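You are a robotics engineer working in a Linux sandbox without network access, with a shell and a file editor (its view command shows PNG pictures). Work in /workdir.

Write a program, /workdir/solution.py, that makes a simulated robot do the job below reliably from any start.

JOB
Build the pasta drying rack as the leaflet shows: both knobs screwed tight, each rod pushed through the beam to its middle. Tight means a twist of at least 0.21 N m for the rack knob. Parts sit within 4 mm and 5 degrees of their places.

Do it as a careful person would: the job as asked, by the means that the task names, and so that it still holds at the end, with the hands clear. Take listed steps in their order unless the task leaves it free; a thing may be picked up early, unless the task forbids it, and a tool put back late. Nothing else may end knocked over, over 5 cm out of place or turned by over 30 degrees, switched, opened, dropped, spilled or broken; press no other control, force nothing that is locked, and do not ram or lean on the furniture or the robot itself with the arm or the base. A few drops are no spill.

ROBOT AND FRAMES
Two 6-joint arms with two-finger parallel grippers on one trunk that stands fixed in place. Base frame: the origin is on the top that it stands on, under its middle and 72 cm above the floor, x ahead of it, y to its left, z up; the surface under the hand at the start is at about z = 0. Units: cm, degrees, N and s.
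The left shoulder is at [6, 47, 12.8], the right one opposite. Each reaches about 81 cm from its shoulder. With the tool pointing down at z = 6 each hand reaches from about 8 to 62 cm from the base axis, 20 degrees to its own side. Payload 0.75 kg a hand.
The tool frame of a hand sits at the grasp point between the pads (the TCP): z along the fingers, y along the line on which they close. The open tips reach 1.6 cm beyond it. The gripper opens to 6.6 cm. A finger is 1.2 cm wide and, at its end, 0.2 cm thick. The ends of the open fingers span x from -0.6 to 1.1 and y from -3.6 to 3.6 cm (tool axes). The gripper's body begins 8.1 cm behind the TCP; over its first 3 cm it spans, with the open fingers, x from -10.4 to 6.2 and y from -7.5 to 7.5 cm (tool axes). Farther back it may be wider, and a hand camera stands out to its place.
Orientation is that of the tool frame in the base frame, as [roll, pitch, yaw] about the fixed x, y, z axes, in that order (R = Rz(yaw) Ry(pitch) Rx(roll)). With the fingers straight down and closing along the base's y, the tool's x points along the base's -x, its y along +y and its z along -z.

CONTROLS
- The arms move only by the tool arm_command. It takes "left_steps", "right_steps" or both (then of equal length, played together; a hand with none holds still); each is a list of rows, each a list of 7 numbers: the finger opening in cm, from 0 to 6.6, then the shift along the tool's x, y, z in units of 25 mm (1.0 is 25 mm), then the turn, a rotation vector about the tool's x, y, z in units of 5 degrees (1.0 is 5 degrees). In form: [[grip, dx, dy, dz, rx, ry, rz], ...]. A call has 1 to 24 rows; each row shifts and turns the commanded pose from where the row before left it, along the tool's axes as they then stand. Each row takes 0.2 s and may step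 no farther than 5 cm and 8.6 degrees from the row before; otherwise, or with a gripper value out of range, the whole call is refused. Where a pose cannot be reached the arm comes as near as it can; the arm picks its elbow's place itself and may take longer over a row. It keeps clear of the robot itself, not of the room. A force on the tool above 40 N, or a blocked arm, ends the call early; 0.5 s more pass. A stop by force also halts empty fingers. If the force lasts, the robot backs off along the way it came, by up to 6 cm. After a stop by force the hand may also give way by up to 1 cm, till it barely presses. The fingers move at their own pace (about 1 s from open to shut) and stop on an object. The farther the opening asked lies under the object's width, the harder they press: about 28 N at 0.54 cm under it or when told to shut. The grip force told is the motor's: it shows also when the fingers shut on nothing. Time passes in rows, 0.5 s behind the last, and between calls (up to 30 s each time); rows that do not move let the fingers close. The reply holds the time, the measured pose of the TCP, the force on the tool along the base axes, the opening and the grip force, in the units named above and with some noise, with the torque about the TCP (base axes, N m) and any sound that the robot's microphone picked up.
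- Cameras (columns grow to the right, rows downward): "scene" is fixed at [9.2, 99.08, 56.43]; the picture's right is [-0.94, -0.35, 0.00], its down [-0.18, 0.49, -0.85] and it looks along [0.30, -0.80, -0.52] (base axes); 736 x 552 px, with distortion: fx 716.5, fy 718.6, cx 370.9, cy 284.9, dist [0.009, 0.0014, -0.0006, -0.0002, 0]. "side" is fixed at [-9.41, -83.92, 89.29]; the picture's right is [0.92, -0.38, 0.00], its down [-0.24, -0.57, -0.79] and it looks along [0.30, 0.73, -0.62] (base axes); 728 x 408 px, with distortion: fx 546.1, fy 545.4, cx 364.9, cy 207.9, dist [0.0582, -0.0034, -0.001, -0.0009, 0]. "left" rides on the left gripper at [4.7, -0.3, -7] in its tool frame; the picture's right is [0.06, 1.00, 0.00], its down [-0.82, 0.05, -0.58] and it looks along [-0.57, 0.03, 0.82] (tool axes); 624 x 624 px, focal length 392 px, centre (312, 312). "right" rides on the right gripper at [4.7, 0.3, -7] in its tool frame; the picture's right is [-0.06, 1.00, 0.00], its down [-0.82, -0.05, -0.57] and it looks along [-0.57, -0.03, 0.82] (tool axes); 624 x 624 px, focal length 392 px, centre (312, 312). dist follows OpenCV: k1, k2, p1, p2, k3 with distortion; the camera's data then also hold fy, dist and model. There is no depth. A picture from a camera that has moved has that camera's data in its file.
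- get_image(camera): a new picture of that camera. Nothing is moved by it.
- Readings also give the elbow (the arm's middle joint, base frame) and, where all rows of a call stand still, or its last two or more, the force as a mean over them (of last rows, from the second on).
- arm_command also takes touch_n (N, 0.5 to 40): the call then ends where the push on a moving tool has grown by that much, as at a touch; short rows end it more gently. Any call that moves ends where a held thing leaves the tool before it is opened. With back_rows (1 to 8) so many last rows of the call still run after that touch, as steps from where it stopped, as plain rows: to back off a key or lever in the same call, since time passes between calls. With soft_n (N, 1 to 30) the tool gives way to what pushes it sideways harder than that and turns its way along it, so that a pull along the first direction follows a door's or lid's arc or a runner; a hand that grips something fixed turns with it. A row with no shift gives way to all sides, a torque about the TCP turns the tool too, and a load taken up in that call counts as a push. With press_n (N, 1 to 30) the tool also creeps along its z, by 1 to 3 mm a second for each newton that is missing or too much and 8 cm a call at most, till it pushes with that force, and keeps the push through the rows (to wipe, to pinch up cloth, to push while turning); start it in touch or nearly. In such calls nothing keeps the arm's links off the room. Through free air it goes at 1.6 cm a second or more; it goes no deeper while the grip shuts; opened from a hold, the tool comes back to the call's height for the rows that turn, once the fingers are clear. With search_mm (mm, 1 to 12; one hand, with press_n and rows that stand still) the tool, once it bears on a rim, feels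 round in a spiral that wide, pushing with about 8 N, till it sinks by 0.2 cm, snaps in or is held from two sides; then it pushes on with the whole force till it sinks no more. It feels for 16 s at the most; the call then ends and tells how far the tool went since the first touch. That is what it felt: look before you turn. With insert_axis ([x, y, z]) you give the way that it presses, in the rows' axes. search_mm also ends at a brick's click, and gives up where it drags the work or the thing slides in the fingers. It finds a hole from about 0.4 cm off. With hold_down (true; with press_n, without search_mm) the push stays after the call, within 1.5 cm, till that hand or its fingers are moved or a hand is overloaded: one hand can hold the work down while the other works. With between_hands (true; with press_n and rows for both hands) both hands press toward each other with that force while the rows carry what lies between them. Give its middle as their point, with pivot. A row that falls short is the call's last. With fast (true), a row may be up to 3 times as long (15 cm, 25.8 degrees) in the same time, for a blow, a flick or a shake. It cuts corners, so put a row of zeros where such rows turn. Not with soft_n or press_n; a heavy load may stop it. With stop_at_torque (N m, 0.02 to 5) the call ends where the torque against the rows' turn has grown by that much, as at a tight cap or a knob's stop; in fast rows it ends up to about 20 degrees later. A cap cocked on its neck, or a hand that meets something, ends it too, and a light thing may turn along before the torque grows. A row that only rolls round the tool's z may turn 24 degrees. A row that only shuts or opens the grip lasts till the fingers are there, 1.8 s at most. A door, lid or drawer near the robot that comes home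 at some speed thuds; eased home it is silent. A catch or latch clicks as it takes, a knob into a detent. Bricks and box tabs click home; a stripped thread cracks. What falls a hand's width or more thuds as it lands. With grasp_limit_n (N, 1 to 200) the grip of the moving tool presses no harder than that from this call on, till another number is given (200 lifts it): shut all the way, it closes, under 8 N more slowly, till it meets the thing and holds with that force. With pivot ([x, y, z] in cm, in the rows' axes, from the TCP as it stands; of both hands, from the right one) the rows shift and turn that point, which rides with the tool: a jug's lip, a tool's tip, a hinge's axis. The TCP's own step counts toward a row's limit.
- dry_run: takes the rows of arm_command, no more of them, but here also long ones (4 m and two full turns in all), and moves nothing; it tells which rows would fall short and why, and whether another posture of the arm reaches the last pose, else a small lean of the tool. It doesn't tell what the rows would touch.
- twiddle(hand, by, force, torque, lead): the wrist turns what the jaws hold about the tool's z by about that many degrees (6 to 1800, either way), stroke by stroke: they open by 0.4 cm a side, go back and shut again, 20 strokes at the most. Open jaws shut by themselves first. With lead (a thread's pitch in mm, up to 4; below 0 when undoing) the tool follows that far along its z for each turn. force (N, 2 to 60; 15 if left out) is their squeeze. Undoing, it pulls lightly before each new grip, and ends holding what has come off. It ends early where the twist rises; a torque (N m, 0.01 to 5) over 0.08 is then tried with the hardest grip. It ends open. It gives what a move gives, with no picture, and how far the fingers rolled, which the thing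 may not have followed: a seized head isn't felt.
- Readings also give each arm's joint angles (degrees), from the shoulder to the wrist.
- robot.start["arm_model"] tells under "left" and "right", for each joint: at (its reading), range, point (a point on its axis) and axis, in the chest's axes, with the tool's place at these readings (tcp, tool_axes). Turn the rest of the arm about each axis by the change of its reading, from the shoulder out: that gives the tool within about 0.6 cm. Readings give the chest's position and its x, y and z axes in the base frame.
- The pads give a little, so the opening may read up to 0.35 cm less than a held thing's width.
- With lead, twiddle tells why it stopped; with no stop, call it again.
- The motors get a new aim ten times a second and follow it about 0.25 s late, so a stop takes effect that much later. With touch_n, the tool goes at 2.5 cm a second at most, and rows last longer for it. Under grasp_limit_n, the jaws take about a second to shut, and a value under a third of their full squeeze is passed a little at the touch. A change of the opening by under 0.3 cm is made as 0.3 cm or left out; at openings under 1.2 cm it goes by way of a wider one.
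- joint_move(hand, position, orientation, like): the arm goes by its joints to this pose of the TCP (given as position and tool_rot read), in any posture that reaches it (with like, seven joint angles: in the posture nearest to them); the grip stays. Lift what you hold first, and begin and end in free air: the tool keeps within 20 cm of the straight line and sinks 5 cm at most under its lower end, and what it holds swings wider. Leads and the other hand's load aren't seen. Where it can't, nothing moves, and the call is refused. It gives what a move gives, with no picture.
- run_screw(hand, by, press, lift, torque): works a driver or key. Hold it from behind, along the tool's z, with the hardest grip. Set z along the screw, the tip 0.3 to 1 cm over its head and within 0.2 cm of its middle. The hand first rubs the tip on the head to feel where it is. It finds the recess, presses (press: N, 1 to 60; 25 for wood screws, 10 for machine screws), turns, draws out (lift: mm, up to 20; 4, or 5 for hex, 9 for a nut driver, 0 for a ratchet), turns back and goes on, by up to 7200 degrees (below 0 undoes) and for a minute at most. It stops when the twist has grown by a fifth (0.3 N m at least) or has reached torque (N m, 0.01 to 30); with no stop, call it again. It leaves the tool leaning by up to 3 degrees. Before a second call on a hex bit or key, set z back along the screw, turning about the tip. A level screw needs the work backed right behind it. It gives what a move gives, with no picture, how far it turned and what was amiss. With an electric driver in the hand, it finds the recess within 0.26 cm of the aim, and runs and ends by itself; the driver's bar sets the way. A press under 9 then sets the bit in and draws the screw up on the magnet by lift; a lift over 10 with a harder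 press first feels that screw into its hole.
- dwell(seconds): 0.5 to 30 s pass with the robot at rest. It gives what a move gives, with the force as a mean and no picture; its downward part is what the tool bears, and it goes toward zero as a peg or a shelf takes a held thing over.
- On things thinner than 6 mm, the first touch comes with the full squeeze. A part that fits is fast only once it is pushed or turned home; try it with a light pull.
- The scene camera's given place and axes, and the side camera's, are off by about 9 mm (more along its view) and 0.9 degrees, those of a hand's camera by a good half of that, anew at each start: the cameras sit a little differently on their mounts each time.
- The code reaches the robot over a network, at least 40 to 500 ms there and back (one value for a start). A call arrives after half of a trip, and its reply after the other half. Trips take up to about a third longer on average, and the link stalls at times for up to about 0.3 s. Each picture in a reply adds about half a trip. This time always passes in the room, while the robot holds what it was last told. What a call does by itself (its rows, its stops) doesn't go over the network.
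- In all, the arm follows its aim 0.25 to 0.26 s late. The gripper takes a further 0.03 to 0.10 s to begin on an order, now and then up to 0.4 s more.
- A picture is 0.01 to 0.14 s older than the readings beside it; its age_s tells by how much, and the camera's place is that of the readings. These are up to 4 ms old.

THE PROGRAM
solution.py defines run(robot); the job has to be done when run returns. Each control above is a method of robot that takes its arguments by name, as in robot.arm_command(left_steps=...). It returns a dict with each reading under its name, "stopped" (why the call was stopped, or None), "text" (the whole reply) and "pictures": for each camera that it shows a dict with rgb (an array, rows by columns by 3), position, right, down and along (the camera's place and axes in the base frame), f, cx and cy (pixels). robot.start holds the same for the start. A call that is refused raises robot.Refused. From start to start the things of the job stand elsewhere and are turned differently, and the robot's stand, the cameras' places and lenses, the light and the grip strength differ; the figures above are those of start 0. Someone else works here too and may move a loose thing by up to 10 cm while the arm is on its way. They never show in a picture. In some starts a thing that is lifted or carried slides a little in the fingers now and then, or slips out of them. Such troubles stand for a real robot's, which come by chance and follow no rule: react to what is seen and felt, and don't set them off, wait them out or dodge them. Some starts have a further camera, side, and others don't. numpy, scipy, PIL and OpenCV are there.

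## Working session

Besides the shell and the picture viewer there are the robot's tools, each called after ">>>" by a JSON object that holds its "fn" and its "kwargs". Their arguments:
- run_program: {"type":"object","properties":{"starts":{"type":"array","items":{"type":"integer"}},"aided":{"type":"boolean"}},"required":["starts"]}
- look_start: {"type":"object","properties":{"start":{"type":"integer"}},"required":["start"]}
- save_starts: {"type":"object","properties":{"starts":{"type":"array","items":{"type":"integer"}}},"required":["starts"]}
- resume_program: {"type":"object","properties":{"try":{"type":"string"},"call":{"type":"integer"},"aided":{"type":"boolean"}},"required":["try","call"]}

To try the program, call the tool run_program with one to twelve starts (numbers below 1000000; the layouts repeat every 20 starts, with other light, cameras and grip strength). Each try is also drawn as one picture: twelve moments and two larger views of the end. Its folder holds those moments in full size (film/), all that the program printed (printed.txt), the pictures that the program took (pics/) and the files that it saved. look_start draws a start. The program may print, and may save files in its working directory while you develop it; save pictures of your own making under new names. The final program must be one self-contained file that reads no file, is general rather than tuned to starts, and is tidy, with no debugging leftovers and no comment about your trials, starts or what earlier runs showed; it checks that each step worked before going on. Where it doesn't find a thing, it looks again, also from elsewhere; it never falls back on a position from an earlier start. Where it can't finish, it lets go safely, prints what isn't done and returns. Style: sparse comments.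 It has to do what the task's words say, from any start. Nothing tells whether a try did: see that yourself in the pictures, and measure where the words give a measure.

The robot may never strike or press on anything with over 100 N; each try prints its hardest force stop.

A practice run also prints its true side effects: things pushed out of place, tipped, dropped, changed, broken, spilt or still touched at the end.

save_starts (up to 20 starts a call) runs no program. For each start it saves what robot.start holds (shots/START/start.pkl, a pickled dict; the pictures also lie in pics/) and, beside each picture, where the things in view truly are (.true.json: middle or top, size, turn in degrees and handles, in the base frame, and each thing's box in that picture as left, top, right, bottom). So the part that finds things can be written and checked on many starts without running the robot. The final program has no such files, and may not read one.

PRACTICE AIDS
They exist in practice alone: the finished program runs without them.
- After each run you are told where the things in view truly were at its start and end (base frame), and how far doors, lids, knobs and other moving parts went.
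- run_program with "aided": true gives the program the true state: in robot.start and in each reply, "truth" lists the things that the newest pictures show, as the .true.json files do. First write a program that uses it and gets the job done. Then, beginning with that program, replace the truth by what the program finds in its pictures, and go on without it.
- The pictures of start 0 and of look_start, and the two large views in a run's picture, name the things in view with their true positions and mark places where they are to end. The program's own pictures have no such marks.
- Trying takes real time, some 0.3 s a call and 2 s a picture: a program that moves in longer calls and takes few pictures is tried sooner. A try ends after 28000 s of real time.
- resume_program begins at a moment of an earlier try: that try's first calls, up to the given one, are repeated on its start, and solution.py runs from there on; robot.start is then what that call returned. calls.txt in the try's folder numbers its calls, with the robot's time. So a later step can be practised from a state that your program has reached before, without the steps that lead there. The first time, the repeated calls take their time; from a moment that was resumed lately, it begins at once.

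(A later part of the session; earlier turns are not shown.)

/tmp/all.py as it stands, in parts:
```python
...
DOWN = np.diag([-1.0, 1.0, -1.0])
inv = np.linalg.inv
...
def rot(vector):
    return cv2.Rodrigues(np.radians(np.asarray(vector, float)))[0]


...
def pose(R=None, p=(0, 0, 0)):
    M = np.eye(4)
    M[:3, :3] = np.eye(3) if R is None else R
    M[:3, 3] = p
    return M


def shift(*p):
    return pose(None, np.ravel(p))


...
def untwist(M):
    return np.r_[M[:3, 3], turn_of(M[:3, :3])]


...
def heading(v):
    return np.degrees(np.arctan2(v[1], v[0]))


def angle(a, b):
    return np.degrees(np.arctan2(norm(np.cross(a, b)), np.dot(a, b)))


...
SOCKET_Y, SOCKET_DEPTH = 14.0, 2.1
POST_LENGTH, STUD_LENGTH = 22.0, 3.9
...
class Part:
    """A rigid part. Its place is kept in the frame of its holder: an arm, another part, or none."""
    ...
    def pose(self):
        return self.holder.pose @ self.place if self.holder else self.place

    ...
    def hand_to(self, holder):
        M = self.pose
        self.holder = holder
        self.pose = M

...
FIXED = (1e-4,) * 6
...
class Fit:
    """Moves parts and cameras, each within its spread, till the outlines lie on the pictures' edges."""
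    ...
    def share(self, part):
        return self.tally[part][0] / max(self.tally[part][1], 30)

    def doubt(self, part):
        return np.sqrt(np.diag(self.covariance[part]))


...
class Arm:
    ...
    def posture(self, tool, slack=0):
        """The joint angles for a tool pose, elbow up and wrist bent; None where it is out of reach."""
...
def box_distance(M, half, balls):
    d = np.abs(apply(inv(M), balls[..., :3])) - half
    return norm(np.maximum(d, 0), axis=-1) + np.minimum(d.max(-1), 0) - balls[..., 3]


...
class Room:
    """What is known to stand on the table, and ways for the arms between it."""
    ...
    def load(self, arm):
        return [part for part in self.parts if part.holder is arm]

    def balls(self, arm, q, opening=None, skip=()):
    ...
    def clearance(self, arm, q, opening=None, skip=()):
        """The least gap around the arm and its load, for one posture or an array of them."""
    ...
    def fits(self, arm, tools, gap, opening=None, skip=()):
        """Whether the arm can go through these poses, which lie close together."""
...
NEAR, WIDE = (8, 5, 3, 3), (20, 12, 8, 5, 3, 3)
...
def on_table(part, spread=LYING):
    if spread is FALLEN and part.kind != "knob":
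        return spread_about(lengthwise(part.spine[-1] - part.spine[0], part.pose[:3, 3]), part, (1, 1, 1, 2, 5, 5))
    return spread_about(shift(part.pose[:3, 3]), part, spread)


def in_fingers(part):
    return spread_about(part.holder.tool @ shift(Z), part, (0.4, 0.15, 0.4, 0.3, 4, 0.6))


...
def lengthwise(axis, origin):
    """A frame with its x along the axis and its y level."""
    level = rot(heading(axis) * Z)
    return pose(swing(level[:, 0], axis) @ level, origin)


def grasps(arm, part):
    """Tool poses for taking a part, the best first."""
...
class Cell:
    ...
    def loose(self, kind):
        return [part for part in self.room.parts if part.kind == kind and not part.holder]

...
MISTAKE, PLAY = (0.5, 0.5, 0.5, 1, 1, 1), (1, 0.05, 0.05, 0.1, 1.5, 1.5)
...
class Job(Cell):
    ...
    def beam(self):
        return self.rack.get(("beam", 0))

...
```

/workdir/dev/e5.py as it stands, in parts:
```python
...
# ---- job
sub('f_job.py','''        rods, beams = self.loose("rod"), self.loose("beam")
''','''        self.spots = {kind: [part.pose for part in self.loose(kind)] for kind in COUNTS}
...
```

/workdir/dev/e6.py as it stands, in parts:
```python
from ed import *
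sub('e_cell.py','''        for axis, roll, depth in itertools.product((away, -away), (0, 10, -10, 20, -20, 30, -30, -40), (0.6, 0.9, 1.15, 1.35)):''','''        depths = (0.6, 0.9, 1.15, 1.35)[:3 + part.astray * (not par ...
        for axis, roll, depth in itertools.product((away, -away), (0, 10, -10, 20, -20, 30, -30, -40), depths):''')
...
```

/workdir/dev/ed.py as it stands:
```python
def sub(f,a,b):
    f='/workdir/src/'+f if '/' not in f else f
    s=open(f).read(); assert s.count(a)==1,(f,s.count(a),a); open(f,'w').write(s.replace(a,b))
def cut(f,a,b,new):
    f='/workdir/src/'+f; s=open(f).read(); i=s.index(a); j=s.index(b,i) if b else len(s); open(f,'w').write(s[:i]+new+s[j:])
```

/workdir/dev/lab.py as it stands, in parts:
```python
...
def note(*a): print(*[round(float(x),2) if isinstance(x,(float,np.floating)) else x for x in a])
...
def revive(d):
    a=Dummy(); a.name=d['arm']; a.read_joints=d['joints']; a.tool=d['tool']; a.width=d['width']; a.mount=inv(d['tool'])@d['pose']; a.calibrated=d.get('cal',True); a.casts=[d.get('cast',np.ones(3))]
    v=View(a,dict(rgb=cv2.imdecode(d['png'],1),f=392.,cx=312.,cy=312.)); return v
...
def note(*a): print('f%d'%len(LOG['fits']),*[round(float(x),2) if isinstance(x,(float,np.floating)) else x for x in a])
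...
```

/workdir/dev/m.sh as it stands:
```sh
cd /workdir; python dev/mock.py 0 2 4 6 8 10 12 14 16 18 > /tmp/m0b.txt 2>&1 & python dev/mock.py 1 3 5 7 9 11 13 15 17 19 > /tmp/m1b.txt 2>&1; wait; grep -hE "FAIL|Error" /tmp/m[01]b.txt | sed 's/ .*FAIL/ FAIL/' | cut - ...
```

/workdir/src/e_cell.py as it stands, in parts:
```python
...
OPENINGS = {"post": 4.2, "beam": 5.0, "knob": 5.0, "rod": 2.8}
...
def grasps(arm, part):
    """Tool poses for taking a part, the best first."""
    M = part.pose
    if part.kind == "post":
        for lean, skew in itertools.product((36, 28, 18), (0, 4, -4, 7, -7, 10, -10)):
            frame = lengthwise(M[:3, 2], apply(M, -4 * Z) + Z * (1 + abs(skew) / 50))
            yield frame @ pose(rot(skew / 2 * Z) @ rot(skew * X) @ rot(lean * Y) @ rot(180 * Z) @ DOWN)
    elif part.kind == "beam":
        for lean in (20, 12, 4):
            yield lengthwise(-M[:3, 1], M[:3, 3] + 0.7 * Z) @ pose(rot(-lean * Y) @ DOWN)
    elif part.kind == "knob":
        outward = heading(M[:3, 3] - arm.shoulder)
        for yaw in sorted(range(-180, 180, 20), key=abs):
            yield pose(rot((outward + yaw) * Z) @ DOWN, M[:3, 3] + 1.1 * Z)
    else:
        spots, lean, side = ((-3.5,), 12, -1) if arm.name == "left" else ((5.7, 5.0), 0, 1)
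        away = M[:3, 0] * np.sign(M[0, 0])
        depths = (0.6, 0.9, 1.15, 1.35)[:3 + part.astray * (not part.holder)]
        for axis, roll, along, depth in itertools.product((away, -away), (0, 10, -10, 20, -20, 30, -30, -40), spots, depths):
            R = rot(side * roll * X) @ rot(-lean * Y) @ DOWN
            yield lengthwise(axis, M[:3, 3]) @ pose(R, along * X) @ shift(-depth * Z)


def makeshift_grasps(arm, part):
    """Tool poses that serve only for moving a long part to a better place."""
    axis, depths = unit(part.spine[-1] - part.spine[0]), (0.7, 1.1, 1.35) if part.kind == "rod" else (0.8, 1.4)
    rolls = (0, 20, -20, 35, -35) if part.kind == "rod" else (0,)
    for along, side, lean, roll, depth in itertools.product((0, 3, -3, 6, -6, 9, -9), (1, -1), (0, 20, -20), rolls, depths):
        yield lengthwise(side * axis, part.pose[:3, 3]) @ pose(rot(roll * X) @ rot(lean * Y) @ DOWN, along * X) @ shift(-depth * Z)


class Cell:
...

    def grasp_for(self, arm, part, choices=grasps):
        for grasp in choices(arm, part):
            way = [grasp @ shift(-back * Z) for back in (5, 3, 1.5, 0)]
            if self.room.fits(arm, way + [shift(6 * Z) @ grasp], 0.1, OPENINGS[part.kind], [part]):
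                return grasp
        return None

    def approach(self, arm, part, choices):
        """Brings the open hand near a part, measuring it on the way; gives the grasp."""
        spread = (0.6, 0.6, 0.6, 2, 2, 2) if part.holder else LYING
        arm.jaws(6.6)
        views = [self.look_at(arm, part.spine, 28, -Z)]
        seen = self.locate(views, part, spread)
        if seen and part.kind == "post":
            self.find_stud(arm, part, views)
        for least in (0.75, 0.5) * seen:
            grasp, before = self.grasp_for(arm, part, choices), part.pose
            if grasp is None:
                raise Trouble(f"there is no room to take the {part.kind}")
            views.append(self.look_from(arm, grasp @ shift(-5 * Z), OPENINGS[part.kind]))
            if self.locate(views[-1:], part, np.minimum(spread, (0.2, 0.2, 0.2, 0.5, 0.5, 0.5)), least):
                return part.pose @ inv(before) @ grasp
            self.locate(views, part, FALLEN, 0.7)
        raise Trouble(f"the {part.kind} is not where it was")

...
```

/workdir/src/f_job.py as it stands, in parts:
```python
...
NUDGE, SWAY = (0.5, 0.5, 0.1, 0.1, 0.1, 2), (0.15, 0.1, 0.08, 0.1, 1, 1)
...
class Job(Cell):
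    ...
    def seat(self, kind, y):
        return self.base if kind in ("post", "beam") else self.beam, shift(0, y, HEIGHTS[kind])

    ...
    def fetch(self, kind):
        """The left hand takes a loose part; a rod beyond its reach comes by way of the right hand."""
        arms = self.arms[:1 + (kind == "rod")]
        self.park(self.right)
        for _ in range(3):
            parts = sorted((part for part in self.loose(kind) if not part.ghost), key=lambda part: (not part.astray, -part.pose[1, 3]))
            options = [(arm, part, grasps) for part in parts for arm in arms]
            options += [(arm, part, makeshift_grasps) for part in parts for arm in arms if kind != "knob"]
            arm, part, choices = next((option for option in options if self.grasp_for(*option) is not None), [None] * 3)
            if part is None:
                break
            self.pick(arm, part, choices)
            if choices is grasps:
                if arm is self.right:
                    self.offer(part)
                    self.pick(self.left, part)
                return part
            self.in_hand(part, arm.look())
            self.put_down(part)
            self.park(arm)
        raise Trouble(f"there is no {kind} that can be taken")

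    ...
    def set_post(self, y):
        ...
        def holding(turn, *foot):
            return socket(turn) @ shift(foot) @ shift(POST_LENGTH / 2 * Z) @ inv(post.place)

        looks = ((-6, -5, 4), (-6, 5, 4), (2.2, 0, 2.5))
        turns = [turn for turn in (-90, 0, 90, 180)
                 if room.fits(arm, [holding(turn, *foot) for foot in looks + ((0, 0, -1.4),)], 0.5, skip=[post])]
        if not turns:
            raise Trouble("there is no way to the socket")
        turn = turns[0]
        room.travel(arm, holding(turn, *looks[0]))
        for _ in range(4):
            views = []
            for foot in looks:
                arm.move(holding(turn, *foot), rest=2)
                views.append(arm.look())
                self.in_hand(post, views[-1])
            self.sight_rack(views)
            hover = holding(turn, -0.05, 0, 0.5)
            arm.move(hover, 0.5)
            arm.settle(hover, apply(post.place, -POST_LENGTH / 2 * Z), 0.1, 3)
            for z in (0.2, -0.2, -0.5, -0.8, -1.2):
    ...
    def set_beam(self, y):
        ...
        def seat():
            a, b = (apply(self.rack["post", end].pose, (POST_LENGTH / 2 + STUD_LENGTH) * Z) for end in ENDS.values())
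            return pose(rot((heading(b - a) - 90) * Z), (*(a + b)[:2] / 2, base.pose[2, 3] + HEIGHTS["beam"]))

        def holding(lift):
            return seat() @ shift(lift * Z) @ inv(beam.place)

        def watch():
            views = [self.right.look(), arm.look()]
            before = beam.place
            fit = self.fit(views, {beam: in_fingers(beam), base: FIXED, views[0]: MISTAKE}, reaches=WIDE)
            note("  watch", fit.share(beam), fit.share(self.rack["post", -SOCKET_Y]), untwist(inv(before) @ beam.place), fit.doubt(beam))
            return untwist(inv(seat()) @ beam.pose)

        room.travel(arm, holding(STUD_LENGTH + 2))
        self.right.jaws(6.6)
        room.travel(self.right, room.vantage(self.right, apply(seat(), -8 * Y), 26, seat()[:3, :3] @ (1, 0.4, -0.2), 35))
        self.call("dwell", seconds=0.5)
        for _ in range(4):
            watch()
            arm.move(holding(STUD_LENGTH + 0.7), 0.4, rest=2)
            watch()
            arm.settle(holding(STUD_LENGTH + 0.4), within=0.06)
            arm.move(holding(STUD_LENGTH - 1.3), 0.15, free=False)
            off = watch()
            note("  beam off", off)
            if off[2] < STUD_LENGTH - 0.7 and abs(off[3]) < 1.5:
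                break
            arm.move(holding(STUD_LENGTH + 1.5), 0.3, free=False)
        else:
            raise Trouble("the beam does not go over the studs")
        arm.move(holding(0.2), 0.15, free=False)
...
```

View /workdir/pics/a.png

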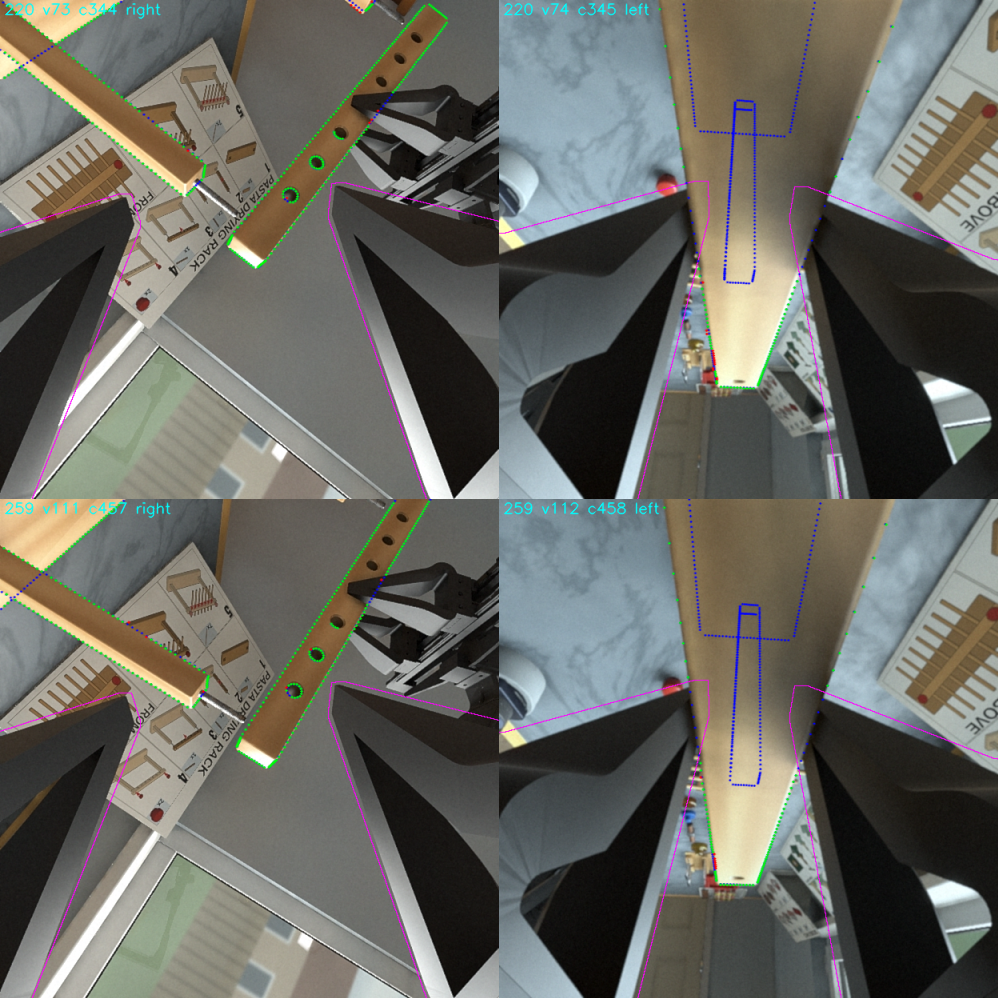

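```bash
cd /workdir; cat > dev/t40.py <<'EOF'
import sys; sys.path.insert(0,'/workdir/dev')
from lab import *
import re
R=[]
for d in sorted(sum([glob.glob(f'/workdir/runs/{r}_start*') for r in sys.argv[1:]],[])):
    D=pickle.load(open(d+'/views.pkl','rb')); F=pickle.load(open(d+'/fits.pkl','rb')); L=open(d+'/printed.txt').read().split('\n')
    N=[int(l.split()[0][1:]) for l in L if 'beam off' in l]
    for n in N[:1]+N[4:9:4]:
        (ir,pr),(il,pl)=F[n-2]; T={}
        for v in (ir,il):
            for t in D[v]['truth']: T[t['name'],tuple(t['centre'])]=t
        P=sorted([t['centre'] for t in T.values() if t['name']=='rack post'],key=lambda p:p[1]); B=[t for t in T.values() if t['name']=='drilled beam']
        tr=(np.array(B[0]['centre'])-np.mean(P,0))[:2]; row=[tr]
        for mode in range(3):
            vr,vl=revive(D[ir]),revive(D[il]); vl.arm.pose=vl.tool
            parts=[Part(k,vl.pose@M) for k,M,_ in pl]; beam,base=[next(p for p in parts if p.kind==k) for k in ('beam','base')]
            posts=[p for p in parts if p.kind=='post']; beam.hand_to(vl.arm)
            for p in posts: p.hand_to(base)
            vr.pose=base.pose@inv(next(M for k,M,_ in pr if k=='base'))
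            if mode:
                f=Fit([vr,vl],{beam:in_fingers(beam),base:on_table(base,[0,(.3,.3,.1,.1,.1,.5),(.3,.3,.2,.3,.3,.5)][mode]),vr:MISTAKE},parts,reaches=WIDE)
            row.append((beam.pose[:3,3]-np.mean([p.pose[:3,3] for p in posts],0))[:2]-tr)
        print(d[-2:],*row,f.doubt(base)); R.append(row)
R=np.array(R); print('mean',R.mean(0).ravel(),'rms',np.sqrt((R**2).mean(0)).ravel())
EOF
python dev/t40.py 051 052
```

```text
49 [0.05 0.1 ] [-0.07  0.07] [0.03 0.09] [-0.01  0.05] [0.17 0.15 0.08 0.15 0.25 0.27]
53 [-0.05  0.05] [0.14 0.04] [0.12 0.03] [0.12 0.02] [0.13 0.13 0.04 0.12 0.24 0.13]
54 [-0.05  0.  ] [0.09 0.1 ] [0.09 0.08] [0.07 0.08] [0.12 0.13 0.03 0.13 0.23 0.16]
55 [0.1  0.05] [-0.1  -0.05] [-0.14 -0.07] [-0.15 -0.07] [0.13 0.14 0.03 0.13 0.24 0.3 ]
56 [-0.05  0.  ] [ 0.08 -0.04] [ 0.03 -0.07] [ 0.03 -0.07] [0.13 0.15 0.05 0.13 0.24 0.22]
57 [-0.1 -0.2] [0.41 0.13] [0.16 0.03] [0.19 0.04] [0.17 0.15 0.08 0.14 0.25 0.29]
57 [-0.2 -0.1] [0.36 0.03] [ 0.09 -0.05] [ 0.11 -0.04] [0.14 0.14 0.03 0.14 0.24 0.33]
58 [ 0.05 -0.  ] [0.01 0.02] [-0.09 -0.03] [-0.07 -0.05] [0.12 0.11 0.03 0.14 0.23 0.17]
59 [-0.05  0.1 ] [-0.24 -0.12] [-0.23 -0.1 ] [-0.23 -0.09] [0.14 0.13 0.03 0.14 0.25 0.31]
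61 [0. 0.] [0.06 0.01] [0.09 0.03] [0.1  0.04] [0.16 0.14 0.07 0.14 0.25 0.33]
62 [0.1  0.05] [-0.14 -0.04] [-0.12 -0.04] [-0.13 -0.05] [0.13 0.13 0.03 0.12 0.24 0.14]
63 [0.05 0.  ] [-0.12  0.02] [-0.02  0.04] [-0.    0.03] [0.15 0.14 0.05 0.15 0.24 0.3 ]
64 [-0.15  0.  ] [ 0.05 -0.02] [-0.03 -0.06] [-0.04 -0.04] [0.13 0.14 0.03 0.14 0.23 0.33]
65 [-0.2   0.05] [ 0.12 -0.02] [-0.03 -0.09] [-0.02 -0.09] [0.13 0.13 0.03 0.12 0.25 0.16]
66 [0. 0.] [-0. -0.] [0.04 0.01] [0.03 0.02] [0.12 0.13 0.03 0.12 0.23 0.13]
67 [0.  0.1] [ 0.15 -0.  ] [ 0.07 -0.02] [ 0.08 -0.01] [0.14 0.13 0.03 0.15 0.25 0.32]
68 [0.1  0.15] [-0.   -0.05] [-0.01 -0.06] [ 0.   -0.06] [0.12 0.13 0.03 0.13 0.23 0.16]
69 [0.1 0.2] [-0.01 -0.04] [ 0.01 -0.03] [ 0.01 -0.03] [0.14 0.14 0.03 0.15 0.23 0.35]
70 [-0.05 -0.1 ] [0.27 0.05] [ 0.15 -0.  ] [ 0.2  -0.01] [0.17 0.13 0.08 0.15 0.25 0.31]
71 [-0.05  0.  ] [-0.07 -0.07] [-0.08 -0.07] [-0.08 -0.11] [0.15 0.17 0.05 0.13 0.25 0.2 ]
72 [-0.1  0. ] [0.09 0.02] [-0.09 -0.06] [-0.07 -0.04] [0.13 0.15 0.04 0.17 0.25 0.19]
73 [-0.1   0.05] [ 0.13 -0.04] [ 0.04 -0.08] [ 0.04 -0.09] [0.13 0.14 0.04 0.13 0.24 0.18]
74 [-0.2   0.15] [0.16 0.04] [0.12 0.02] [ 0.08 -0.01] [0.17 0.14 0.07 0.14 0.25 0.31]
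77 [-0.1  0. ] [0.44 0.07] [ 0.04 -0.08] [ 0.07 -0.09] [0.13 0.14 0.03 0.13 0.25 0.17]
77 [-0.6 -0.1] [0.57 0.18] [0.29 0.08] [0.3  0.05] [0.18 0.13 0.06 0.16 0.27 0.34]
77 [-0.3  0. ] [0.47 0.07] [ 0.15 -0.06] [ 0.18 -0.07] [0.12 0.13 0.03 0.13 0.23 0.16]
80 [-0.05 -0.05] [-0.   -0.03] [ 0.   -0.04] [-0.01 -0.05] [0.17 0.13 0.07 0.13 0.25 0.29]
mean [-0.07  0.02  0.11  0.01  0.03 -0.02  0.03 -0.03] rms [0.16 0.09 0.22 0.06 0.11 0.06 0.12 0.06]
```

```bash
cd /workdir; cat > /tmp/e.py <<'EOF'
import sys; sys.path.insert(0,'/workdir/dev')
from ed import *
f='f_job.py'
sub(f,'''        def holding(lift):
            return seat() @ shift(lift * Z) @ inv(beam.place)
''','''        def holding(lift, aside=0):
            return seat() @ shift(aside, 0, lift) @ inv(beam.place)
''')
sub(f,'''            before = beam.place
            fit = self.fit(views, {beam: in_fingers(beam), base: FIXED, views[0]: MISTAKE}, reaches=WIDE)
            note("  watch", fit.share(beam), fit.share(self.rack["post", -SOCKET_Y]), untwist(inv(before) @ beam.place), fit.doubt(beam))
''','''            self.fit(views, {beam: in_fingers(beam), base: np.minimum(NUDGE, 0.3), views[0]: MISTAKE}, reaches=WIDE)
            note("  watch", untwist(beam.place), untwist(base.pose))
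''')
sub(f,'''        for _ in range(4):
            watch()
''','''        for aside in (0, 0, 0.2, -0.2):
            watch()
''')
sub(f,'''holding(STUD_LENGTH + 0.4), within''','''holding(STUD_LENGTH + 0.4, aside), within''')
sub(f,'''holding(STUD_LENGTH - 1.3), 0.15''','''holding(STUD_LENGTH - 1.3, aside), 0.15''')
EOF
python /tmp/e.py; cat > /tmp/t.py <<'EOF'
import sys; sys.path.insert(0,'/workdir/dev')
from lab import *
for s in (65,67,69,73,77):
  c,n=pickle.load(open(f'/workdir/runs/052_start{s}/c13.pkl','rb')); a=c.right; room=c.room; room.pedestals=Room(c.arms).pedestals
  rod=c.loose('rod')[0]; print(s,rod.pose[:3,3],heading(rod.pose[:3,0]),room.fixtures['others'][0][1,3]+40); out=[]
  for k,g in enumerate(grasps(a,rod)):
    qs=[a.posture(t) for t in [g@shift(-b*Z) for b in (5,3,1.5,0)]+[shift(6*Z)@g]]
    if any(q is None for q in qs): continue
    hand,fore,upper=room.balls(a,np.array(qs),2.8); G={str(n):box_distance(*b,hand).min() for n,b in room.fixtures.items()}
    out.append((round(room.clearance(a,np.array(qs),2.8,[rod]).min(),2),k,round(angle(g[:3,2],-Z)),min(G,key=G.get)))
  print([(float(o[0]),*o[1:]) for o in sorted(out)[::-1][:6]])
EOF
python /tmp/t.py; for s in 73 77; do grep -B9 "missed the rod" runs/052_start$s/printed.txt | cut -c1-150; done
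```

```text
65 [ 29.21 -29.19   1.7 ] -2.5434918878726536 -33.69792156621844
[(0.1, 71, 20, "('crossbar', -1)"), (0.1, 68, 20, "('crossbar', -1)"), (-0.12, 83, 30, "('crossbar', -1)"), (-0.12, 80, 30, "('crossbar', -1)"), (-0.12, 41, 30, "('crossbar', -1)"), (-0.12, 38, 30, "('crossbar', -1)")]
67 [ 23.23 -30.2    1.69] -5.336867062153525 -34.66511020748534
[(0.09, 71, 20, "('crossbar', -1)"), (0.09, 68, 20, "('crossbar', -1)"), (-0.14, 83, 30, "('crossbar', -1)"), (-0.14, 80, 30, "('crossbar', -1)"), (-0.14, 41, 30, "('crossbar', -1)"), (-0.14, 38, 30, "('crossbar', -1)")]
69 [ 30.08 -33.47   1.68] -0.7272723049775437 -38.00961159025712
[(0.08, 71, 20, "('crossbar', -1)"), (0.08, 68, 20, "('crossbar', -1)"), (0.02, 29, 20, 'others'), (0.01, 26, 20, 'others'), (-0.14, 83, 30, "('crossbar', -1)"), (-0.14, 80, 30, "('crossbar', -1)")]
73 [ 24.61 -35.92   1.69] -0.4212944243143928 -40.45255944787171
[(0.08, 71, 20, "('crossbar', -1)"), (0.08, 68, 20, "('crossbar', -1)"), (0.04, 29, 20, 'others'), (0.04, 26, 20, 'others'), (-0.14, 83, 30, "('crossbar', -1)"), (-0.14, 80, 30, "('crossbar', -1)")]
77 [ 34.4  -30.16   1.68] -9.13021244008731 -34.87119491537217
[(0.08, 71, 20, "('crossbar', -1)"), (0.08, 68, 20, "('crossbar', -1)"), (-0.14, 83, 30, "('crossbar', -1)"), (-0.14, 80, 30, "('crossbar', -1)"), (-0.14, 41, 30, "('crossbar', -1)"), (-0.14, 38, 30, "('crossbar', -1)")]
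== checkpoint c13 call 1021 t 1757.6
## rod 7
f595   locate rod 1.0 140 [-0.    0.07 -0.04 -0.   -0.   -0.37] 0.06
f596   locate rod 0.99 93 [-0.05 -0.02 -0.   -0.    0.   -0.02] 0.09
f596   grasp off [ 0.01 -0.01  0.06 -0.09 -0.06  0.09] t 1775.0
f597   in hand rod 0.96 74 [ 0.04 -0.01  0.06 -0.    0.34 -0.34]
f598   locate rod 1.0 142 [ 0.02 -0.01 -0.04 -0.    0.   -0.38] 0.06
f599   locate rod 1.0 67 [-0.02  0.04 -0.    0.    0.   -0.01] 0.07
f599   grasp off [ 0.01  0.01  0.02  0.14 -0.02 -0.09] t 1804.0
rod 7: missed the rod
f481   slide 0.0 -0.05 [ 0.13 -0.02 -0.19] 0.06
f482   both 0.96 0.85 0 [ 0.15 -0.22  0.05 -0.06  0.5  -0.21] [ 0.23  0.12 -0.01  0.3  -0.13  0.22]
f504   inspect rod 7.2 228 0.94 0.05 [-0.06  0.06 -0.01  0.   -0.08  0.33]
f504   tip error 0.2
== checkpoint c9 call 990 t 1946.5
## rod 3
f505   locate rod 0.96 132 [-0.18  0.22 -0.03 -0.    0.    0.27] 0.06
f506   locate rod 0.87 95 [-0.06 -0.06  0.01 -0.    0.   -0.11] 0.13
f506   grasp off [ 0.03  0.38  0.35 -0.11  0.07 -0.16] t 1977.7
rod 3: missed the rod
```

```bash
cd /workdir; awk '$5>=1774 && $5<=1812' runs/052_start73/trace.txt | cut -c1-150; grep -A22 "missed the rod" runs/052_start73/printed.txt | cut -c1-130;  awk '$5>=1968 && $5<=1982' runs/052_start77/trace.txt | cut -c1-170
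```

```text
1031 arm r 4 1775.0 [24.75, -34.97, 2.71] [44.4, -2.0, 0.0, 137.2, -15.4, 58.3, 53.6] F [0.2, 0.1, 2.4] w 2.78 0.0 [-0.6  0.3 -0.5 -0.1  0.3 -0.6]
1032 arm r 1 1776.2 [24.76, -35.04, 2.62] [44.3, -1.8, 0.0, 137.2, -15.4, 58.3, 53.4] F [-1.1, 0.1, 4.5] w 0.88 20.6 [-0.6  0.3 -0.4 -0.1  0.2 -0.5]
1033 arm r 5 1777.8 [24.64, -35.07, 8.55] [44.3, -10.4, 0.0, 132.2, -13.7, 71.3, 49.5] F [0.5, -0.5, -3.3] w 0.88 20.8 [-0.6  0.3 -0.4 -0.1  0.2 -0.5]
1035 arm r 4 1779.4 [25.2, -27.49, 8.02] [45.3, -9.4, 0.0, 130.3, 0.4, 57.3, 43.5] F [-1.0, -2.0, 0.4] w 0.88 20.9 [-0.6  0.2 -0.2  0.   0.  -0.5]
1036 arm r 11 1782.2 [25.28, -27.5, 2.95] [45.1, -2.9, 0.0, 135.0, 0.5, 45.7, 44.1] F [0.2, 0.3, 3.5] w 0.88 20.5 [-0.5  0.2 -0.4 -0.1  0.2 -0.7]
1037 arm r 1 1783.2 [25.25, -27.54, 2.88] [45.1, -2.7, 0.0, 135.0, 0.5, 45.8, 44.5] F [-1.0, -0.4, 0.1] w 2.78 0.0 [-0.5  0.2 -0.4 -0.1  0.2 -0.7]
1038 arm r 6 1785.0 [25.23, -27.43, 7.83] [45.0, -9.1, 0.0, 130.3, 0.8, 56.9, 44.1] F [-0.2, 0.1, -3.1] w 2.78 0.0 [-0.5  0.2 -0.4 -0.1  0.2 -0.7]
1039 arm r 7 1787.0 [26.35, -25.5, 24.04] [46.2, -13.3, 0.0, 102.1, 0.5, 89.2, 45.2] F [0.2, 0.2, -2.2] w 2.78 0.0 [-0.5  0.2 -0.4 -0.1  0.2 -0.7]
1040 arm r 1 1788.4 [26.33, -25.48, 24.18] [46.1, -13.3, 0.0, 101.8, 0.8, 89.4, 45.1] F [-0.1, -0.1, -2.4] w 6.58 0.1 [-0.5  0.3 -0.4 -0.2  0.1 -0.2]
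1041 arm r 18 1792.6 [24.68, -30.16, 22.01] [29.5, -28.7, 0.0, 120.9, 16.4, 77.0, 115.7] F [2.4, 1.4, 0.9] w 6.58 0.2 [-0.5  0.3 -0.4 -0.2  0.1 -0.2]
1042 dwe l 0 1793.7 [31.22, 26.22, 44.92] [19.6, -3.0, 0.0, 55.5, 37.4, 113.5, 122.1] F [-0.7, -0.2, -0.8] w 6.56 0.0 [ 0.  -0.1 -0.3  0.2  0.5  0.1]
1044 arm r 1 1795.1 [24.68, -30.17, 22.02] [29.5, -28.9, 0.0, 121.0, 16.4, 76.8, 116.0] F [2.0, 1.4, 1.3] w 2.78 0.2 [-0.6  0.4 -0.4  0.2  0.1 -0.8]
1045 arm r 19 1799.5 [31.08, -27.63, 7.43] [37.4, -1.3, 0.0, 122.5, 0.6, 56.7, 36.7] F [0.2, 0.2, 1.8] w 2.78 0.1 [-0.6  0.4 -0.4  0.2  0.1 -0.8]
1046 dwe l 0 1800.6 [31.22, 26.21, 44.9] [19.6, -2.9, 0.0, 55.5, 37.4, 113.6, 122.1] F [-0.9, 0.1, -0.4] w 6.56 0.1 [ 0.  -0.1 -0.3  0.2  0.5  0.1]
1048 arm r 6 1802.5 [31.06, -27.6, 3.02] [37.5, 4.1, 0.0, 125.9, 0.5, 48.3, 36.7] F [0.1, -0.1, 1.0] w 2.78 0.1 [-0.6  0.2 -0.4  0.1  0.1 -0.7]
1049 arm r 4 1804.0 [31.07, -27.63, 2.31] [37.5, 5.1, 0.0, 126.5, 0.5, 46.7, 36.8] F [0.9, 0.5, 1.5] w 2.78 0.0 [-0.5  0.2 -0.5  0.   0.4 -0.8]
1050 arm r 1 1805.1 [31.06, -27.67, 2.24] [37.4, 5.1, 0.0, 126.6, 0.5, 46.4, 36.6] F [0.9, 1.1, 2.6] w 0.59 20.8 [-0.4  0.2 -0.5 -0.   0.5 -0.4]
1051 arm r 1 1806.2 [31.07, -27.66, 2.2] [37.4, 5.1, 0.0, 126.7, 0.5, 46.3, 36.7] F [0.4, -0.2, 1.6] w 2.39 0.1 [-0.4  0.2 -0.5 -0.   0.5 -0.4]
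1052 arm r 6 1808.0 [31.07, -27.65, 7.09] [37.4, -1.0, 0.0, 122.8, 0.5, 56.0, 36.7] F [0.3, 0.0, -2.6] w 2.39 0.0 [-0.4  0.2 -0.5 -0.   0.5 -0.4]
1053 arm r 7 1810.0 [26.37, -25.58, 23.99] [45.8, -13.4, 0.0, 102.3, 0.9, 89.0, 44.0] F [0.3, -0.4, -1.1] w 2.39 0.0 [-0.4  0.2 -0.5 -0.   0.5 -0.4]
rod 7: missed the rod
f600   base 0.92 [-0.03  0.01  0.   -0.03  0.06  0.01]
f604   found rod 0.98 [ 24.97 -27.87   1.68]
f605   both 1.0 0.89 0 [ 0.07  0.06 -0.06 -0.11  0.17  0.08] [ 0.04 -0.06  0.02 -0.12 -0.11 -0.1 ]
f627   inspect rod -10.8 24 0.13 0.24 [-11.56   0.02   0.03  -0.    -3.43   1.93]
f628   locate rod 0.99 140 [ 0.07  0.05 -0.04 -0.   -0.   -0.13] 0.06
f629   locate rod 1.0 66 [-0.05 -0.01 -0.01  0.    0.   -0.02] 0.07
f629   grasp off [ 0.09 -0.04 -0.    0.15  0.27  0.01] t 1892.1
f630   in hand rod 1.0 47 [-0.13  0.04  0.15 -0.    0.23 -0.36]
f631   locate rod 0.94 134 [ 0.08 -0.15 -0.16 -0.   -0.06  0.65] 0.15
f632   locate rod 0.88 102 [-0.01  0.15  0.01  0.   -0.16 -0.3 ] 0.17
f632   grasp off [-0.02  0.08  0.14 -0.24  0.21 -0.  ] t 1914.6
f632   rolls 3 (0, 0)
f633   in hand rod 0.97 56 [ 0.08 -0.06  0.11  0.11  1.38 -0.71]
f634   both 0.97 0.87 0 [ 0.05  0.01  0.04 -0.16 -0.06  0.06] [ 0.16  0.06  0.01  0.03 -0.19 -0.23]
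f635   in hand rod 0.91 50 [ 0.07 -0.07  0.02  0.13  0.35 -0.75]
f636   both 0.98 0.93 0 [ 0.07  0.18 -0.01 -0.13 -0.44  0.1 ] [ 0.28  0.04 -0.04  0.06 -0.23 -0.28]
f637   beam 0.88 67 [ 0.65  0.17 -0.06 -0.15  0.88  0.13]
f637   step 0.9 -0.13 0.59
f638   beam 0.91 71 [ 0.04  0.17 -0.08 -0.16 -0.51  0.13]
f638   step 1.8 1.71 -0.02
f639   beam 0.9 70 [ 0.08  0.16 -0.08 -0.15 -0.4   0.11]
f639   step 3.0 2.91 0.01
997 arm l 22 1970.1 [32.66, -11.05, 7.37] [65.9, 49.2, 0.0, 44.5, -2.0, 64.7, 56.8] F [-0.8, 1.3, 1.4] w 2.81 0.1 [ 0.1 -0.2  0.1 -0.3 -0.2  0.3]
998 dwe l 0 1971.3 [32.65, -11.05, 7.33] [65.9, 49.3, 0.0, 44.5, -2.0, 64.7, 56.8] F [0.0, 0.9, 1.0] w 2.81 0.0 [-0.  -0.1 -0.8 -0.2  0.1  0.1]
1000 arm l 6 1973.7 [33.24, -12.55, 3.16] [66.0, 56.6, 0.0, 38.4, -2.0, 63.6, 56.4] F [-3.5, 7.7, 0.1] w 2.81 0.1 [-0.  -0.1 -0.8 -0.2  0.1  0.1]
1001 arm l 3 1975.0 [33.63, -12.8, 2.77] [65.7, 58.1, 0.0, 36.3, -2.0, 64.0, 56.6] F [-3.2, 8.6, 0.4] w 2.81 0.0 [-0.2 -0.2 -0.2 -0.2 -0.1  0.2]
1002 arm l 3 1976.4 [33.71, -13.04, 3.15] [65.7, 58.1, 0.0, 35.7, -1.9, 64.0, 56.6] F [-0.5, 2.1, -1.1] w 2.81 0.1 [-0.1 -0.2 -0.1 -0.2 -0.   0.2]
1003 arm l 3 1977.7 [33.58, -12.73, 2.44] [65.7, 57.7, 0.0, 37.8, -1.9, 62.8, 56.5] F [5.2, -11.1, 2.0] w 2.79 0.1 [-0.1 -0.3 -0.3 -0.2 -0.   0.2]
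1004 arm l 1 1978.8 [33.36, -12.97, 2.77] [66.0, 57.5, 0.0, 37.5, -2.0, 62.8, 56.6] F [0.5, -1.5, -0.2] w 4.56 0.0 [ 0.  -0.5  0.2 -0.3 -0.4  0.3]
1005 arm l 6 1980.8 [32.6, -10.95, 6.55] [65.9, 49.1, 0.0, 46.3, -2.1, 63.1, 56.8] F [3.9, -9.0, -0.1] w 4.59 0.0 [ 0.  -0.5  0.2 -0.3 -0.4  0.3]
```

```bash
cd /workdir; cat > /tmp/t.py <<'EOF'
import sys; sys.path.insert(0,'/workdir/dev')
from lab import *
for s in (65,66,67,69,73,77):
  c,n=pickle.load(open(f'/workdir/runs/052_start{s}/c13.pkl','rb')); a=c.right; room=c.room; room.pedestals=Room(c.arms).pedestals
  rod=c.loose('rod')[0]; out=[]; M=rod.pose; away=M[:3,0]*np.sign(M[0,0])
  for sg,roll,along,depth in itertools.product((1,-1),range(-30,31,5),(5.7,5),(.9,1.15)):
    g=lengthwise(sg*away,M[:3,3])@pose(rot(roll*X)@DOWN,along*X)@shift(-depth*Z)
    qs=[a.posture(t) for t in [g@shift(-b*Z) for b in (5,3,1.5,0)]+[shift(6*Z)@g]]
    if any(q is None for q in qs): continue
    hand,fore,upper=room.balls(a,np.array(qs),2.8); G={str(n)[2:6]:box_distance(*b,hand).min() for n,b in room.fixtures.items()}
    out.append((float(round(room.clearance(a,np.array(qs),2.8,[rod]).min(),2)),sg,roll,along,depth,min(G,key=G.get)))
  print(s,sorted(out)[::-1][:7])
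EOF
python /tmp/t.py
```

```text
65 [(0.1, -1, 20, 5.7, 1.15, 'hers'), (0.1, -1, 20, 5, 1.15, 'hers'), (-0.01, 1, -25, 5.7, 1.15, 'hers'), (-0.01, 1, -25, 5, 1.15, 'hers'), (-0.01, -1, 25, 5.7, 1.15, 'hers'), (-0.01, -1, 25, 5, 1.15, 'hers'), (-0.12, 1, -30, 5.7, 1.15, 'rail')]
66 [(0.2, 1, -15, 5.7, 1.15, 'hers'), (0.2, 1, -15, 5, 1.15, 'hers'), (0.08, 1, -20, 5.7, 1.15, 'rail'), (0.08, 1, -20, 5, 1.15, 'hers'), (-0.03, 1, -25, 5.7, 1.15, 'rail'), (-0.03, 1, -25, 5, 1.15, 'rail'), (-0.03, -1, 25, 5.7, 1.15, 'hers')]
67 [(0.09, -1, 20, 5.7, 1.15, 'hers'), (0.09, -1, 20, 5, 1.15, 'hers'), (-0.03, 1, -25, 5.7, 1.15, 'hers'), (-0.03, 1, -25, 5, 1.15, 'hers'), (-0.03, -1, 25, 5.7, 1.15, 'hers'), (-0.03, -1, 25, 5, 1.15, 'hers'), (-0.14, 1, -30, 5.7, 1.15, 'rail')]
69 [(0.08, -1, 20, 5.7, 1.15, 'hers'), (0.08, -1, 20, 5, 1.15, 'hers'), (0.02, 1, -20, 5, 1.15, 'hers'), (0.01, 1, -20, 5.7, 1.15, 'hers'), (-0.03, 1, -25, 5.7, 1.15, 'rail'), (-0.03, 1, -25, 5, 1.15, 'hers'), (-0.04, -1, 25, 5.7, 1.15, 'hers')]
73 [(0.08, -1, 20, 5.7, 1.15, 'hers'), (0.08, -1, 20, 5, 1.15, 'hers'), (0.04, 1, -20, 5.7, 1.15, 'hers'), (0.04, 1, -20, 5, 1.15, 'hers'), (-0.03, 1, -25, 5.7, 1.15, 'rail'), (-0.03, 1, -25, 5, 1.15, 'hers'), (-0.03, -1, 25, 5.7, 1.15, 'hers')]
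77 [(0.2, -1, 15, 5.7, 1.15, 'hers'), (0.13, -1, 15, 5, 1.15, 'hers'), (0.08, -1, 20, 5.7, 1.15, 'hers'), (0.08, -1, 20, 5, 1.15, 'hers'), (-0.03, 1, -25, 5.7, 1.15, 'hers'), (-0.03, 1, -25, 5, 1.15, 'hers'), (-0.03, -1, 25, 5.7, 1.15, 'hers')]
```

```bash
cd /workdir; cat > /tmp/e.py <<'EOF'
import sys; sys.path.insert(0,'/workdir/dev')
from ed import *
f='e_cell.py'
sub(f,'''    def grasp_for(self, arm, part, choices=grasps):
        for grasp in choices(arm, part):
''','''    def grasp_for(self, arm, part, choices=grasps, gaps=(0.05,)):
        for gap, grasp in itertools.product(gaps, choices(arm, part)):
''')
sub(f,'''way + [shift(6 * Z) @ grasp], 0.1, OPENINGS''','''way + [shift(6 * Z) @ grasp], gap, OPENINGS''')
sub(f,'''grasp, before = self.grasp_for(arm, part, choices), part.pose''','''grasp, before = self.grasp_for(arm, part, choices, (0.05, -0.15)), part.pose''')
sub(f,'''        depths = (0.6, 0.9, 1.15, 1.35)[:3 + part.astray * (not part.holder)]
        for axis, roll, along, depth in itertools.product((away, -away), (0, 10, -10, 20, -20, 30, -30, -40), spots, depths):''','''        rolls, depths = (0, 10, -10, 15, -15, 20, -20, 30, -30, -40), (0.6, 0.9, 1.15, 1.35)[:3 + part.astray * (not part.holder)]
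        for axis, roll, along, depth in itertools.product((away, -away), rolls, spots, depths):''')
EOF
python /tmp/e.py; bash dev/m.sh; grep -ho "NOWAY[0-9.]*" /tmp/m[01]b.txt | sort | uniq -c; grep -B3 -A12 "no knob that" runs/052_start74/printed.txt | cut -c1-130; grep -B3 -A6 "knob is not where" runs/052_start7[14]/printed.txt | cut -c24-150
```

```text
0:2(19s) 2:4(20s) 4:5(21s) 6:2(15s) 8:1(16s) 10:3(47s) 12:2(31s) 14:2(15s) 16:4(17s) 18:1(15s) 
1:0(12s) 3:4(22s) 5:3(26s) 7:3(20s) 9:4(24s) 11:3(20s) 13:5(22s) 15:3(26s) 17:4(20s) 19:6(23s) 
      2 NOWAY2
      4 NOWAY2.5
f196   inspect knob -14.0 67 0.64 0.05 [-0.02 -0.02 -0.21 -0.01 -0.01 -0.  ]
== checkpoint c6 call 454 t 897.4
## the left knob
the left knob: there is no knob that can be taken
f197   base 0.99 [-0.01  0.04 -0.08 -0.04  0.24 -0.12]
f199   found knob 0.99 [10.33 32.48  1.18]
f209   found rod 0.98 [ 22.84 -26.33   1.69]
f209   found rod 0.95 [ 23.65 -22.39   1.69]
f209   found rod 0.94 [25.59 -2.51  1.73]
f209   found rod 0.94 [ 24.74 -10.47   1.74]
f209   found rod 0.93 [24.55 -6.43  1.73]
f209   found rod 0.92 [ 23.9  -18.39   1.69]
f209   found rod 0.9 [ 24.95 -14.47   1.69]
f210   rack 1.0 103 [-0.01 -0.    0.07 -0.1   0.4   0.01]
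f211   beam 0.93 242 [ 0.03  0.03 -0.04 -0.05  0.05  0.09]
f213   inspect knob 14.0 5 0.04 0.08 [-0.   -0.    0.86  0.01 -0.01 -0.  ]
d.txt-f82   locate knob 0.46 53 [ 0.02 -0.    0.14 -0.1  -1.47  0.71] 0.21
d.txt-f84   locate knob 0.0 0 [ 0.  0.  0.  0.  0. -0.] 0.2
d.txt-f86   locate knob 0.31 53 [ 0.02 -0.    0.14 -0.1  -1.47  0.71] 0.21
d.txt:the right knob: the knob is not where it was
d.txt-f87   base 0.94 [ 0.    0.02 -0.    0.06 -0.13 -0.07]
d.txt-f89   found knob 0.96 [19.8  12.43  1.14]
d.txt-f89   found knob 0.94 [15.88 10.13  1.14]
d.txt-f99   found rod 1.0 [ 24.23 -24.86   1.68]
d.txt-f99   found rod 0.99 [ 25.63 -21.05   1.67]
d.txt-f99   found rod 0.99 [ 23.73 -28.84   1.68]

d.txt-f166   locate knob 0.52 59 [ 0.01  0.04  0.23  3.46 -0.46 -2.1 ] 0.25
d.txt-f168   locate knob 0.0 0 [ 0.  0.  0. -0.  0.  0.] 0.2
d.txt-f170   locate knob 0.35 59 [ 0.01  0.04  0.23  3.46 -0.46 -2.1 ] 0.25
d.txt:the right knob: the knob is not where it was
d.txt-f171   base 0.94 [ 0.03 -0.05  0.02 -0.07  0.1  -0.02]
d.txt-f174   found knob 1.0 [24.3  24.7   1.19]
d.txt-f174   found knob 1.0 [10.34 32.54  1.19]
d.txt-f183   found rod 0.98 [ 23.61 -22.41   1.73]
d.txt-f183   found rod 0.95 [24.58 -6.42  1.73]
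d.txt-f183   found rod 0.94 [ 23.8  -18.41   1.72]
```

```bash
cd /workdir; cat > /tmp/e.py <<'EOF'
import sys; sys.path.insert(0,'/workdir/dev')
from ed import *
f='e_cell.py'
sub(f,'''    """Tool poses that serve only for moving a long part to a better place."""
''','''    """Tool poses that serve only for moving a part to a better place."""
    if part.kind == "knob":
        for lean, yaw in itertools.product((15, -15, 30, -30), range(0, 360, 20)):
            yield pose(rot(yaw * Z) @ rot(lean * Y) @ DOWN, part.pose[:3, 3] + 0.4 * Z) @ shift(-0.8 * Z)
        return
''')
sub('f_job.py','''for part in parts for arm in arms if kind != "knob"]''','''for part in parts for arm in arms]''')
EOF
python /tmp/e.py; cat > /tmp/t.py <<'EOF'
import sys; sys.path.insert(0,'/workdir/dev')
from lab import *
c,n=pickle.load(open(f'/workdir/runs/052_start74/c5.pkl','rb')); a=c.left; room=c.room; room.pedestals=Room(c.arms).pedestals
for k in c.loose('knob'): room.parts.remove(k)
ys=np.arange(62,-12,-2); print('   ',''.join('%-5d'%y for y in ys[::5]))
for x in range(40,-2,-2):
    s=''
    for y in ys:
        p=Part('knob',shift(x,y,1.2)); b=np.array([[x,y,1.2,1.5]])
        if min(box_distance(*o,b).min() for o in room.pedestals+[q.box for q in room.parts]+list(room.fixtures.values()))<0: s+=' '; continue
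        s+='.' if c.grasp_for(a,p) is not None else 'm' if c.grasp_for(a,p,makeshift_grasps) is not None else 'X'
    print('%3d'%x,s)
EOF
python /tmp/t.py
```

```text
    62   52   42   32   22   12   2    -8   
 40 .......m                  mmmmmmmmmmm
 38 .......m                  mmmm.m  m m
 36 .......m                  mm....     
 34 .......m                  m.....     
 32 ........                  ......     
 30 ........                  ......     
 28 ................................     
 26 ................................     
 24 ................................     
 22 ................................     
 20 .....mmmmmm....................      
 18 ...mmmmmmmmmm..................      
 16 ..            .................      
 14 ..            .................      
 12 .m            m..................    
 10 .m            m....................mm
  8 mm            m..............mmmmm.mm
  6 mm            mm............mmmmmmmmm
  4 mm            m............mX     XXm
  2 .m            m............mX     XXX
  0 .m            m...........mmX     XXX
```

```bash
cd /workdir; grep -H "SLIP" runs/0[45]*/printed.txt | sed 's/runs.//; s/.printed.txt//' | cut -c1-110; ls -d runs/04[1-9]*/c14.pkl runs/05*/c14.pkl | wc -l; sed -n '/## the beam/,/checkpoint/p' runs/052_start72/printed.txt | cut -c1-150 | grep -vE "found rod|anchor|watch" | head -24
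```

```text
041_start13:f96   SLIP rod t 1085.0 [ 26.28 -10.28  20.54]
047_start41:f378   SLIP rod t 1345.7 [32.6  -9.34  7.64]
051_start54:f545   SLIP rod t 1436.2 [ 23.66 -21.82   7.66]
052_start72:f80   SLIP beam t 576.3 [39.6  18.1  24.15]
052_start72:f980   SLIP rod t 2193.5 [ 25.22 -22.56   7.68]
36
## the beam
f75   rack 0.95 305 [ 0.02  0.03 -0.03 -0.01  0.04  0.04]
f76   inspect post -14.0 203 0.93 0.06 [ 0.1  -0.02 -0.01 -0.14  0.37 -0.9 ]
f77   rack 0.96 354 [-0.06 -0.03 -0.06 -0.04 -0.02 -0.05]
f78   inspect post 14.0 212 0.96 0.06 [ 0.08  0.01  0.   -0.04  0.17 -0.69]
f79   locate beam 1.0 206 [-0.01 -0.01 -0.02  0.01  0.    0.  ] 0.06
f80   locate beam 1.0 115 [ 0.07 -0.07 -0.02 -0.01  0.   -0.01] 0.11
f80   grasp off [-0.05 -0.04  0.05  0.19 -0.16 -0.03] t 570.9
STOPPED arm_command 263 stopped in row 7 (left hand): the held thing left the tool; the commanded pose i
f80   stop left True 2.4 21 [ 9.65 -5.91 -5.75]
f80   SLIP beam t 576.3 [39.6  18.1  24.15]
the beam: the beam slipped out of the left hand
f81   base 0.97 [ 0.01 -0.    0.03  0.04  0.07  0.11]
f83   found knob 1.0 [15.46 28.07  1.19]
f83   found knob 0.95 [20.8  36.82  1.19]
f87   found beam 1.0 [41.92 19.42  1.38]
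f98   rack 0.96 309 [-0.01  0.05 -0.02  0.05  0.06  0.06]
f100   inspect beam 0 52 0.15 0.1 [ 0.01  0.07  0.95  0.06 -0.01 -0.6 ]
f101   rack 0.95 331 [ 0.04  0.01 -0.04 -0.03 -0.02 -0.09]
f102   inspect post -14.0 211 0.94 0.07 [ 0.11 -0.03  0.05 -0.11  0.23 -0.87]
f103   rack 0.95 255 [-0.03 -0.06 -0.08 -0.02  0.   -0.04]
f104   inspect post 14.0 213 0.96 0.06 [ 0.07  0.    0.01 -0.02  0.02 -0.67]
f105   locate beam 1.0 270 [ 0.02 -0.02 -0.01  0.    0.06 -0.05] 0.06
f106   locate beam 1.0 115 [ 0.06 -0.05 -0.03  0.    0.   -0.02] 0.1
```

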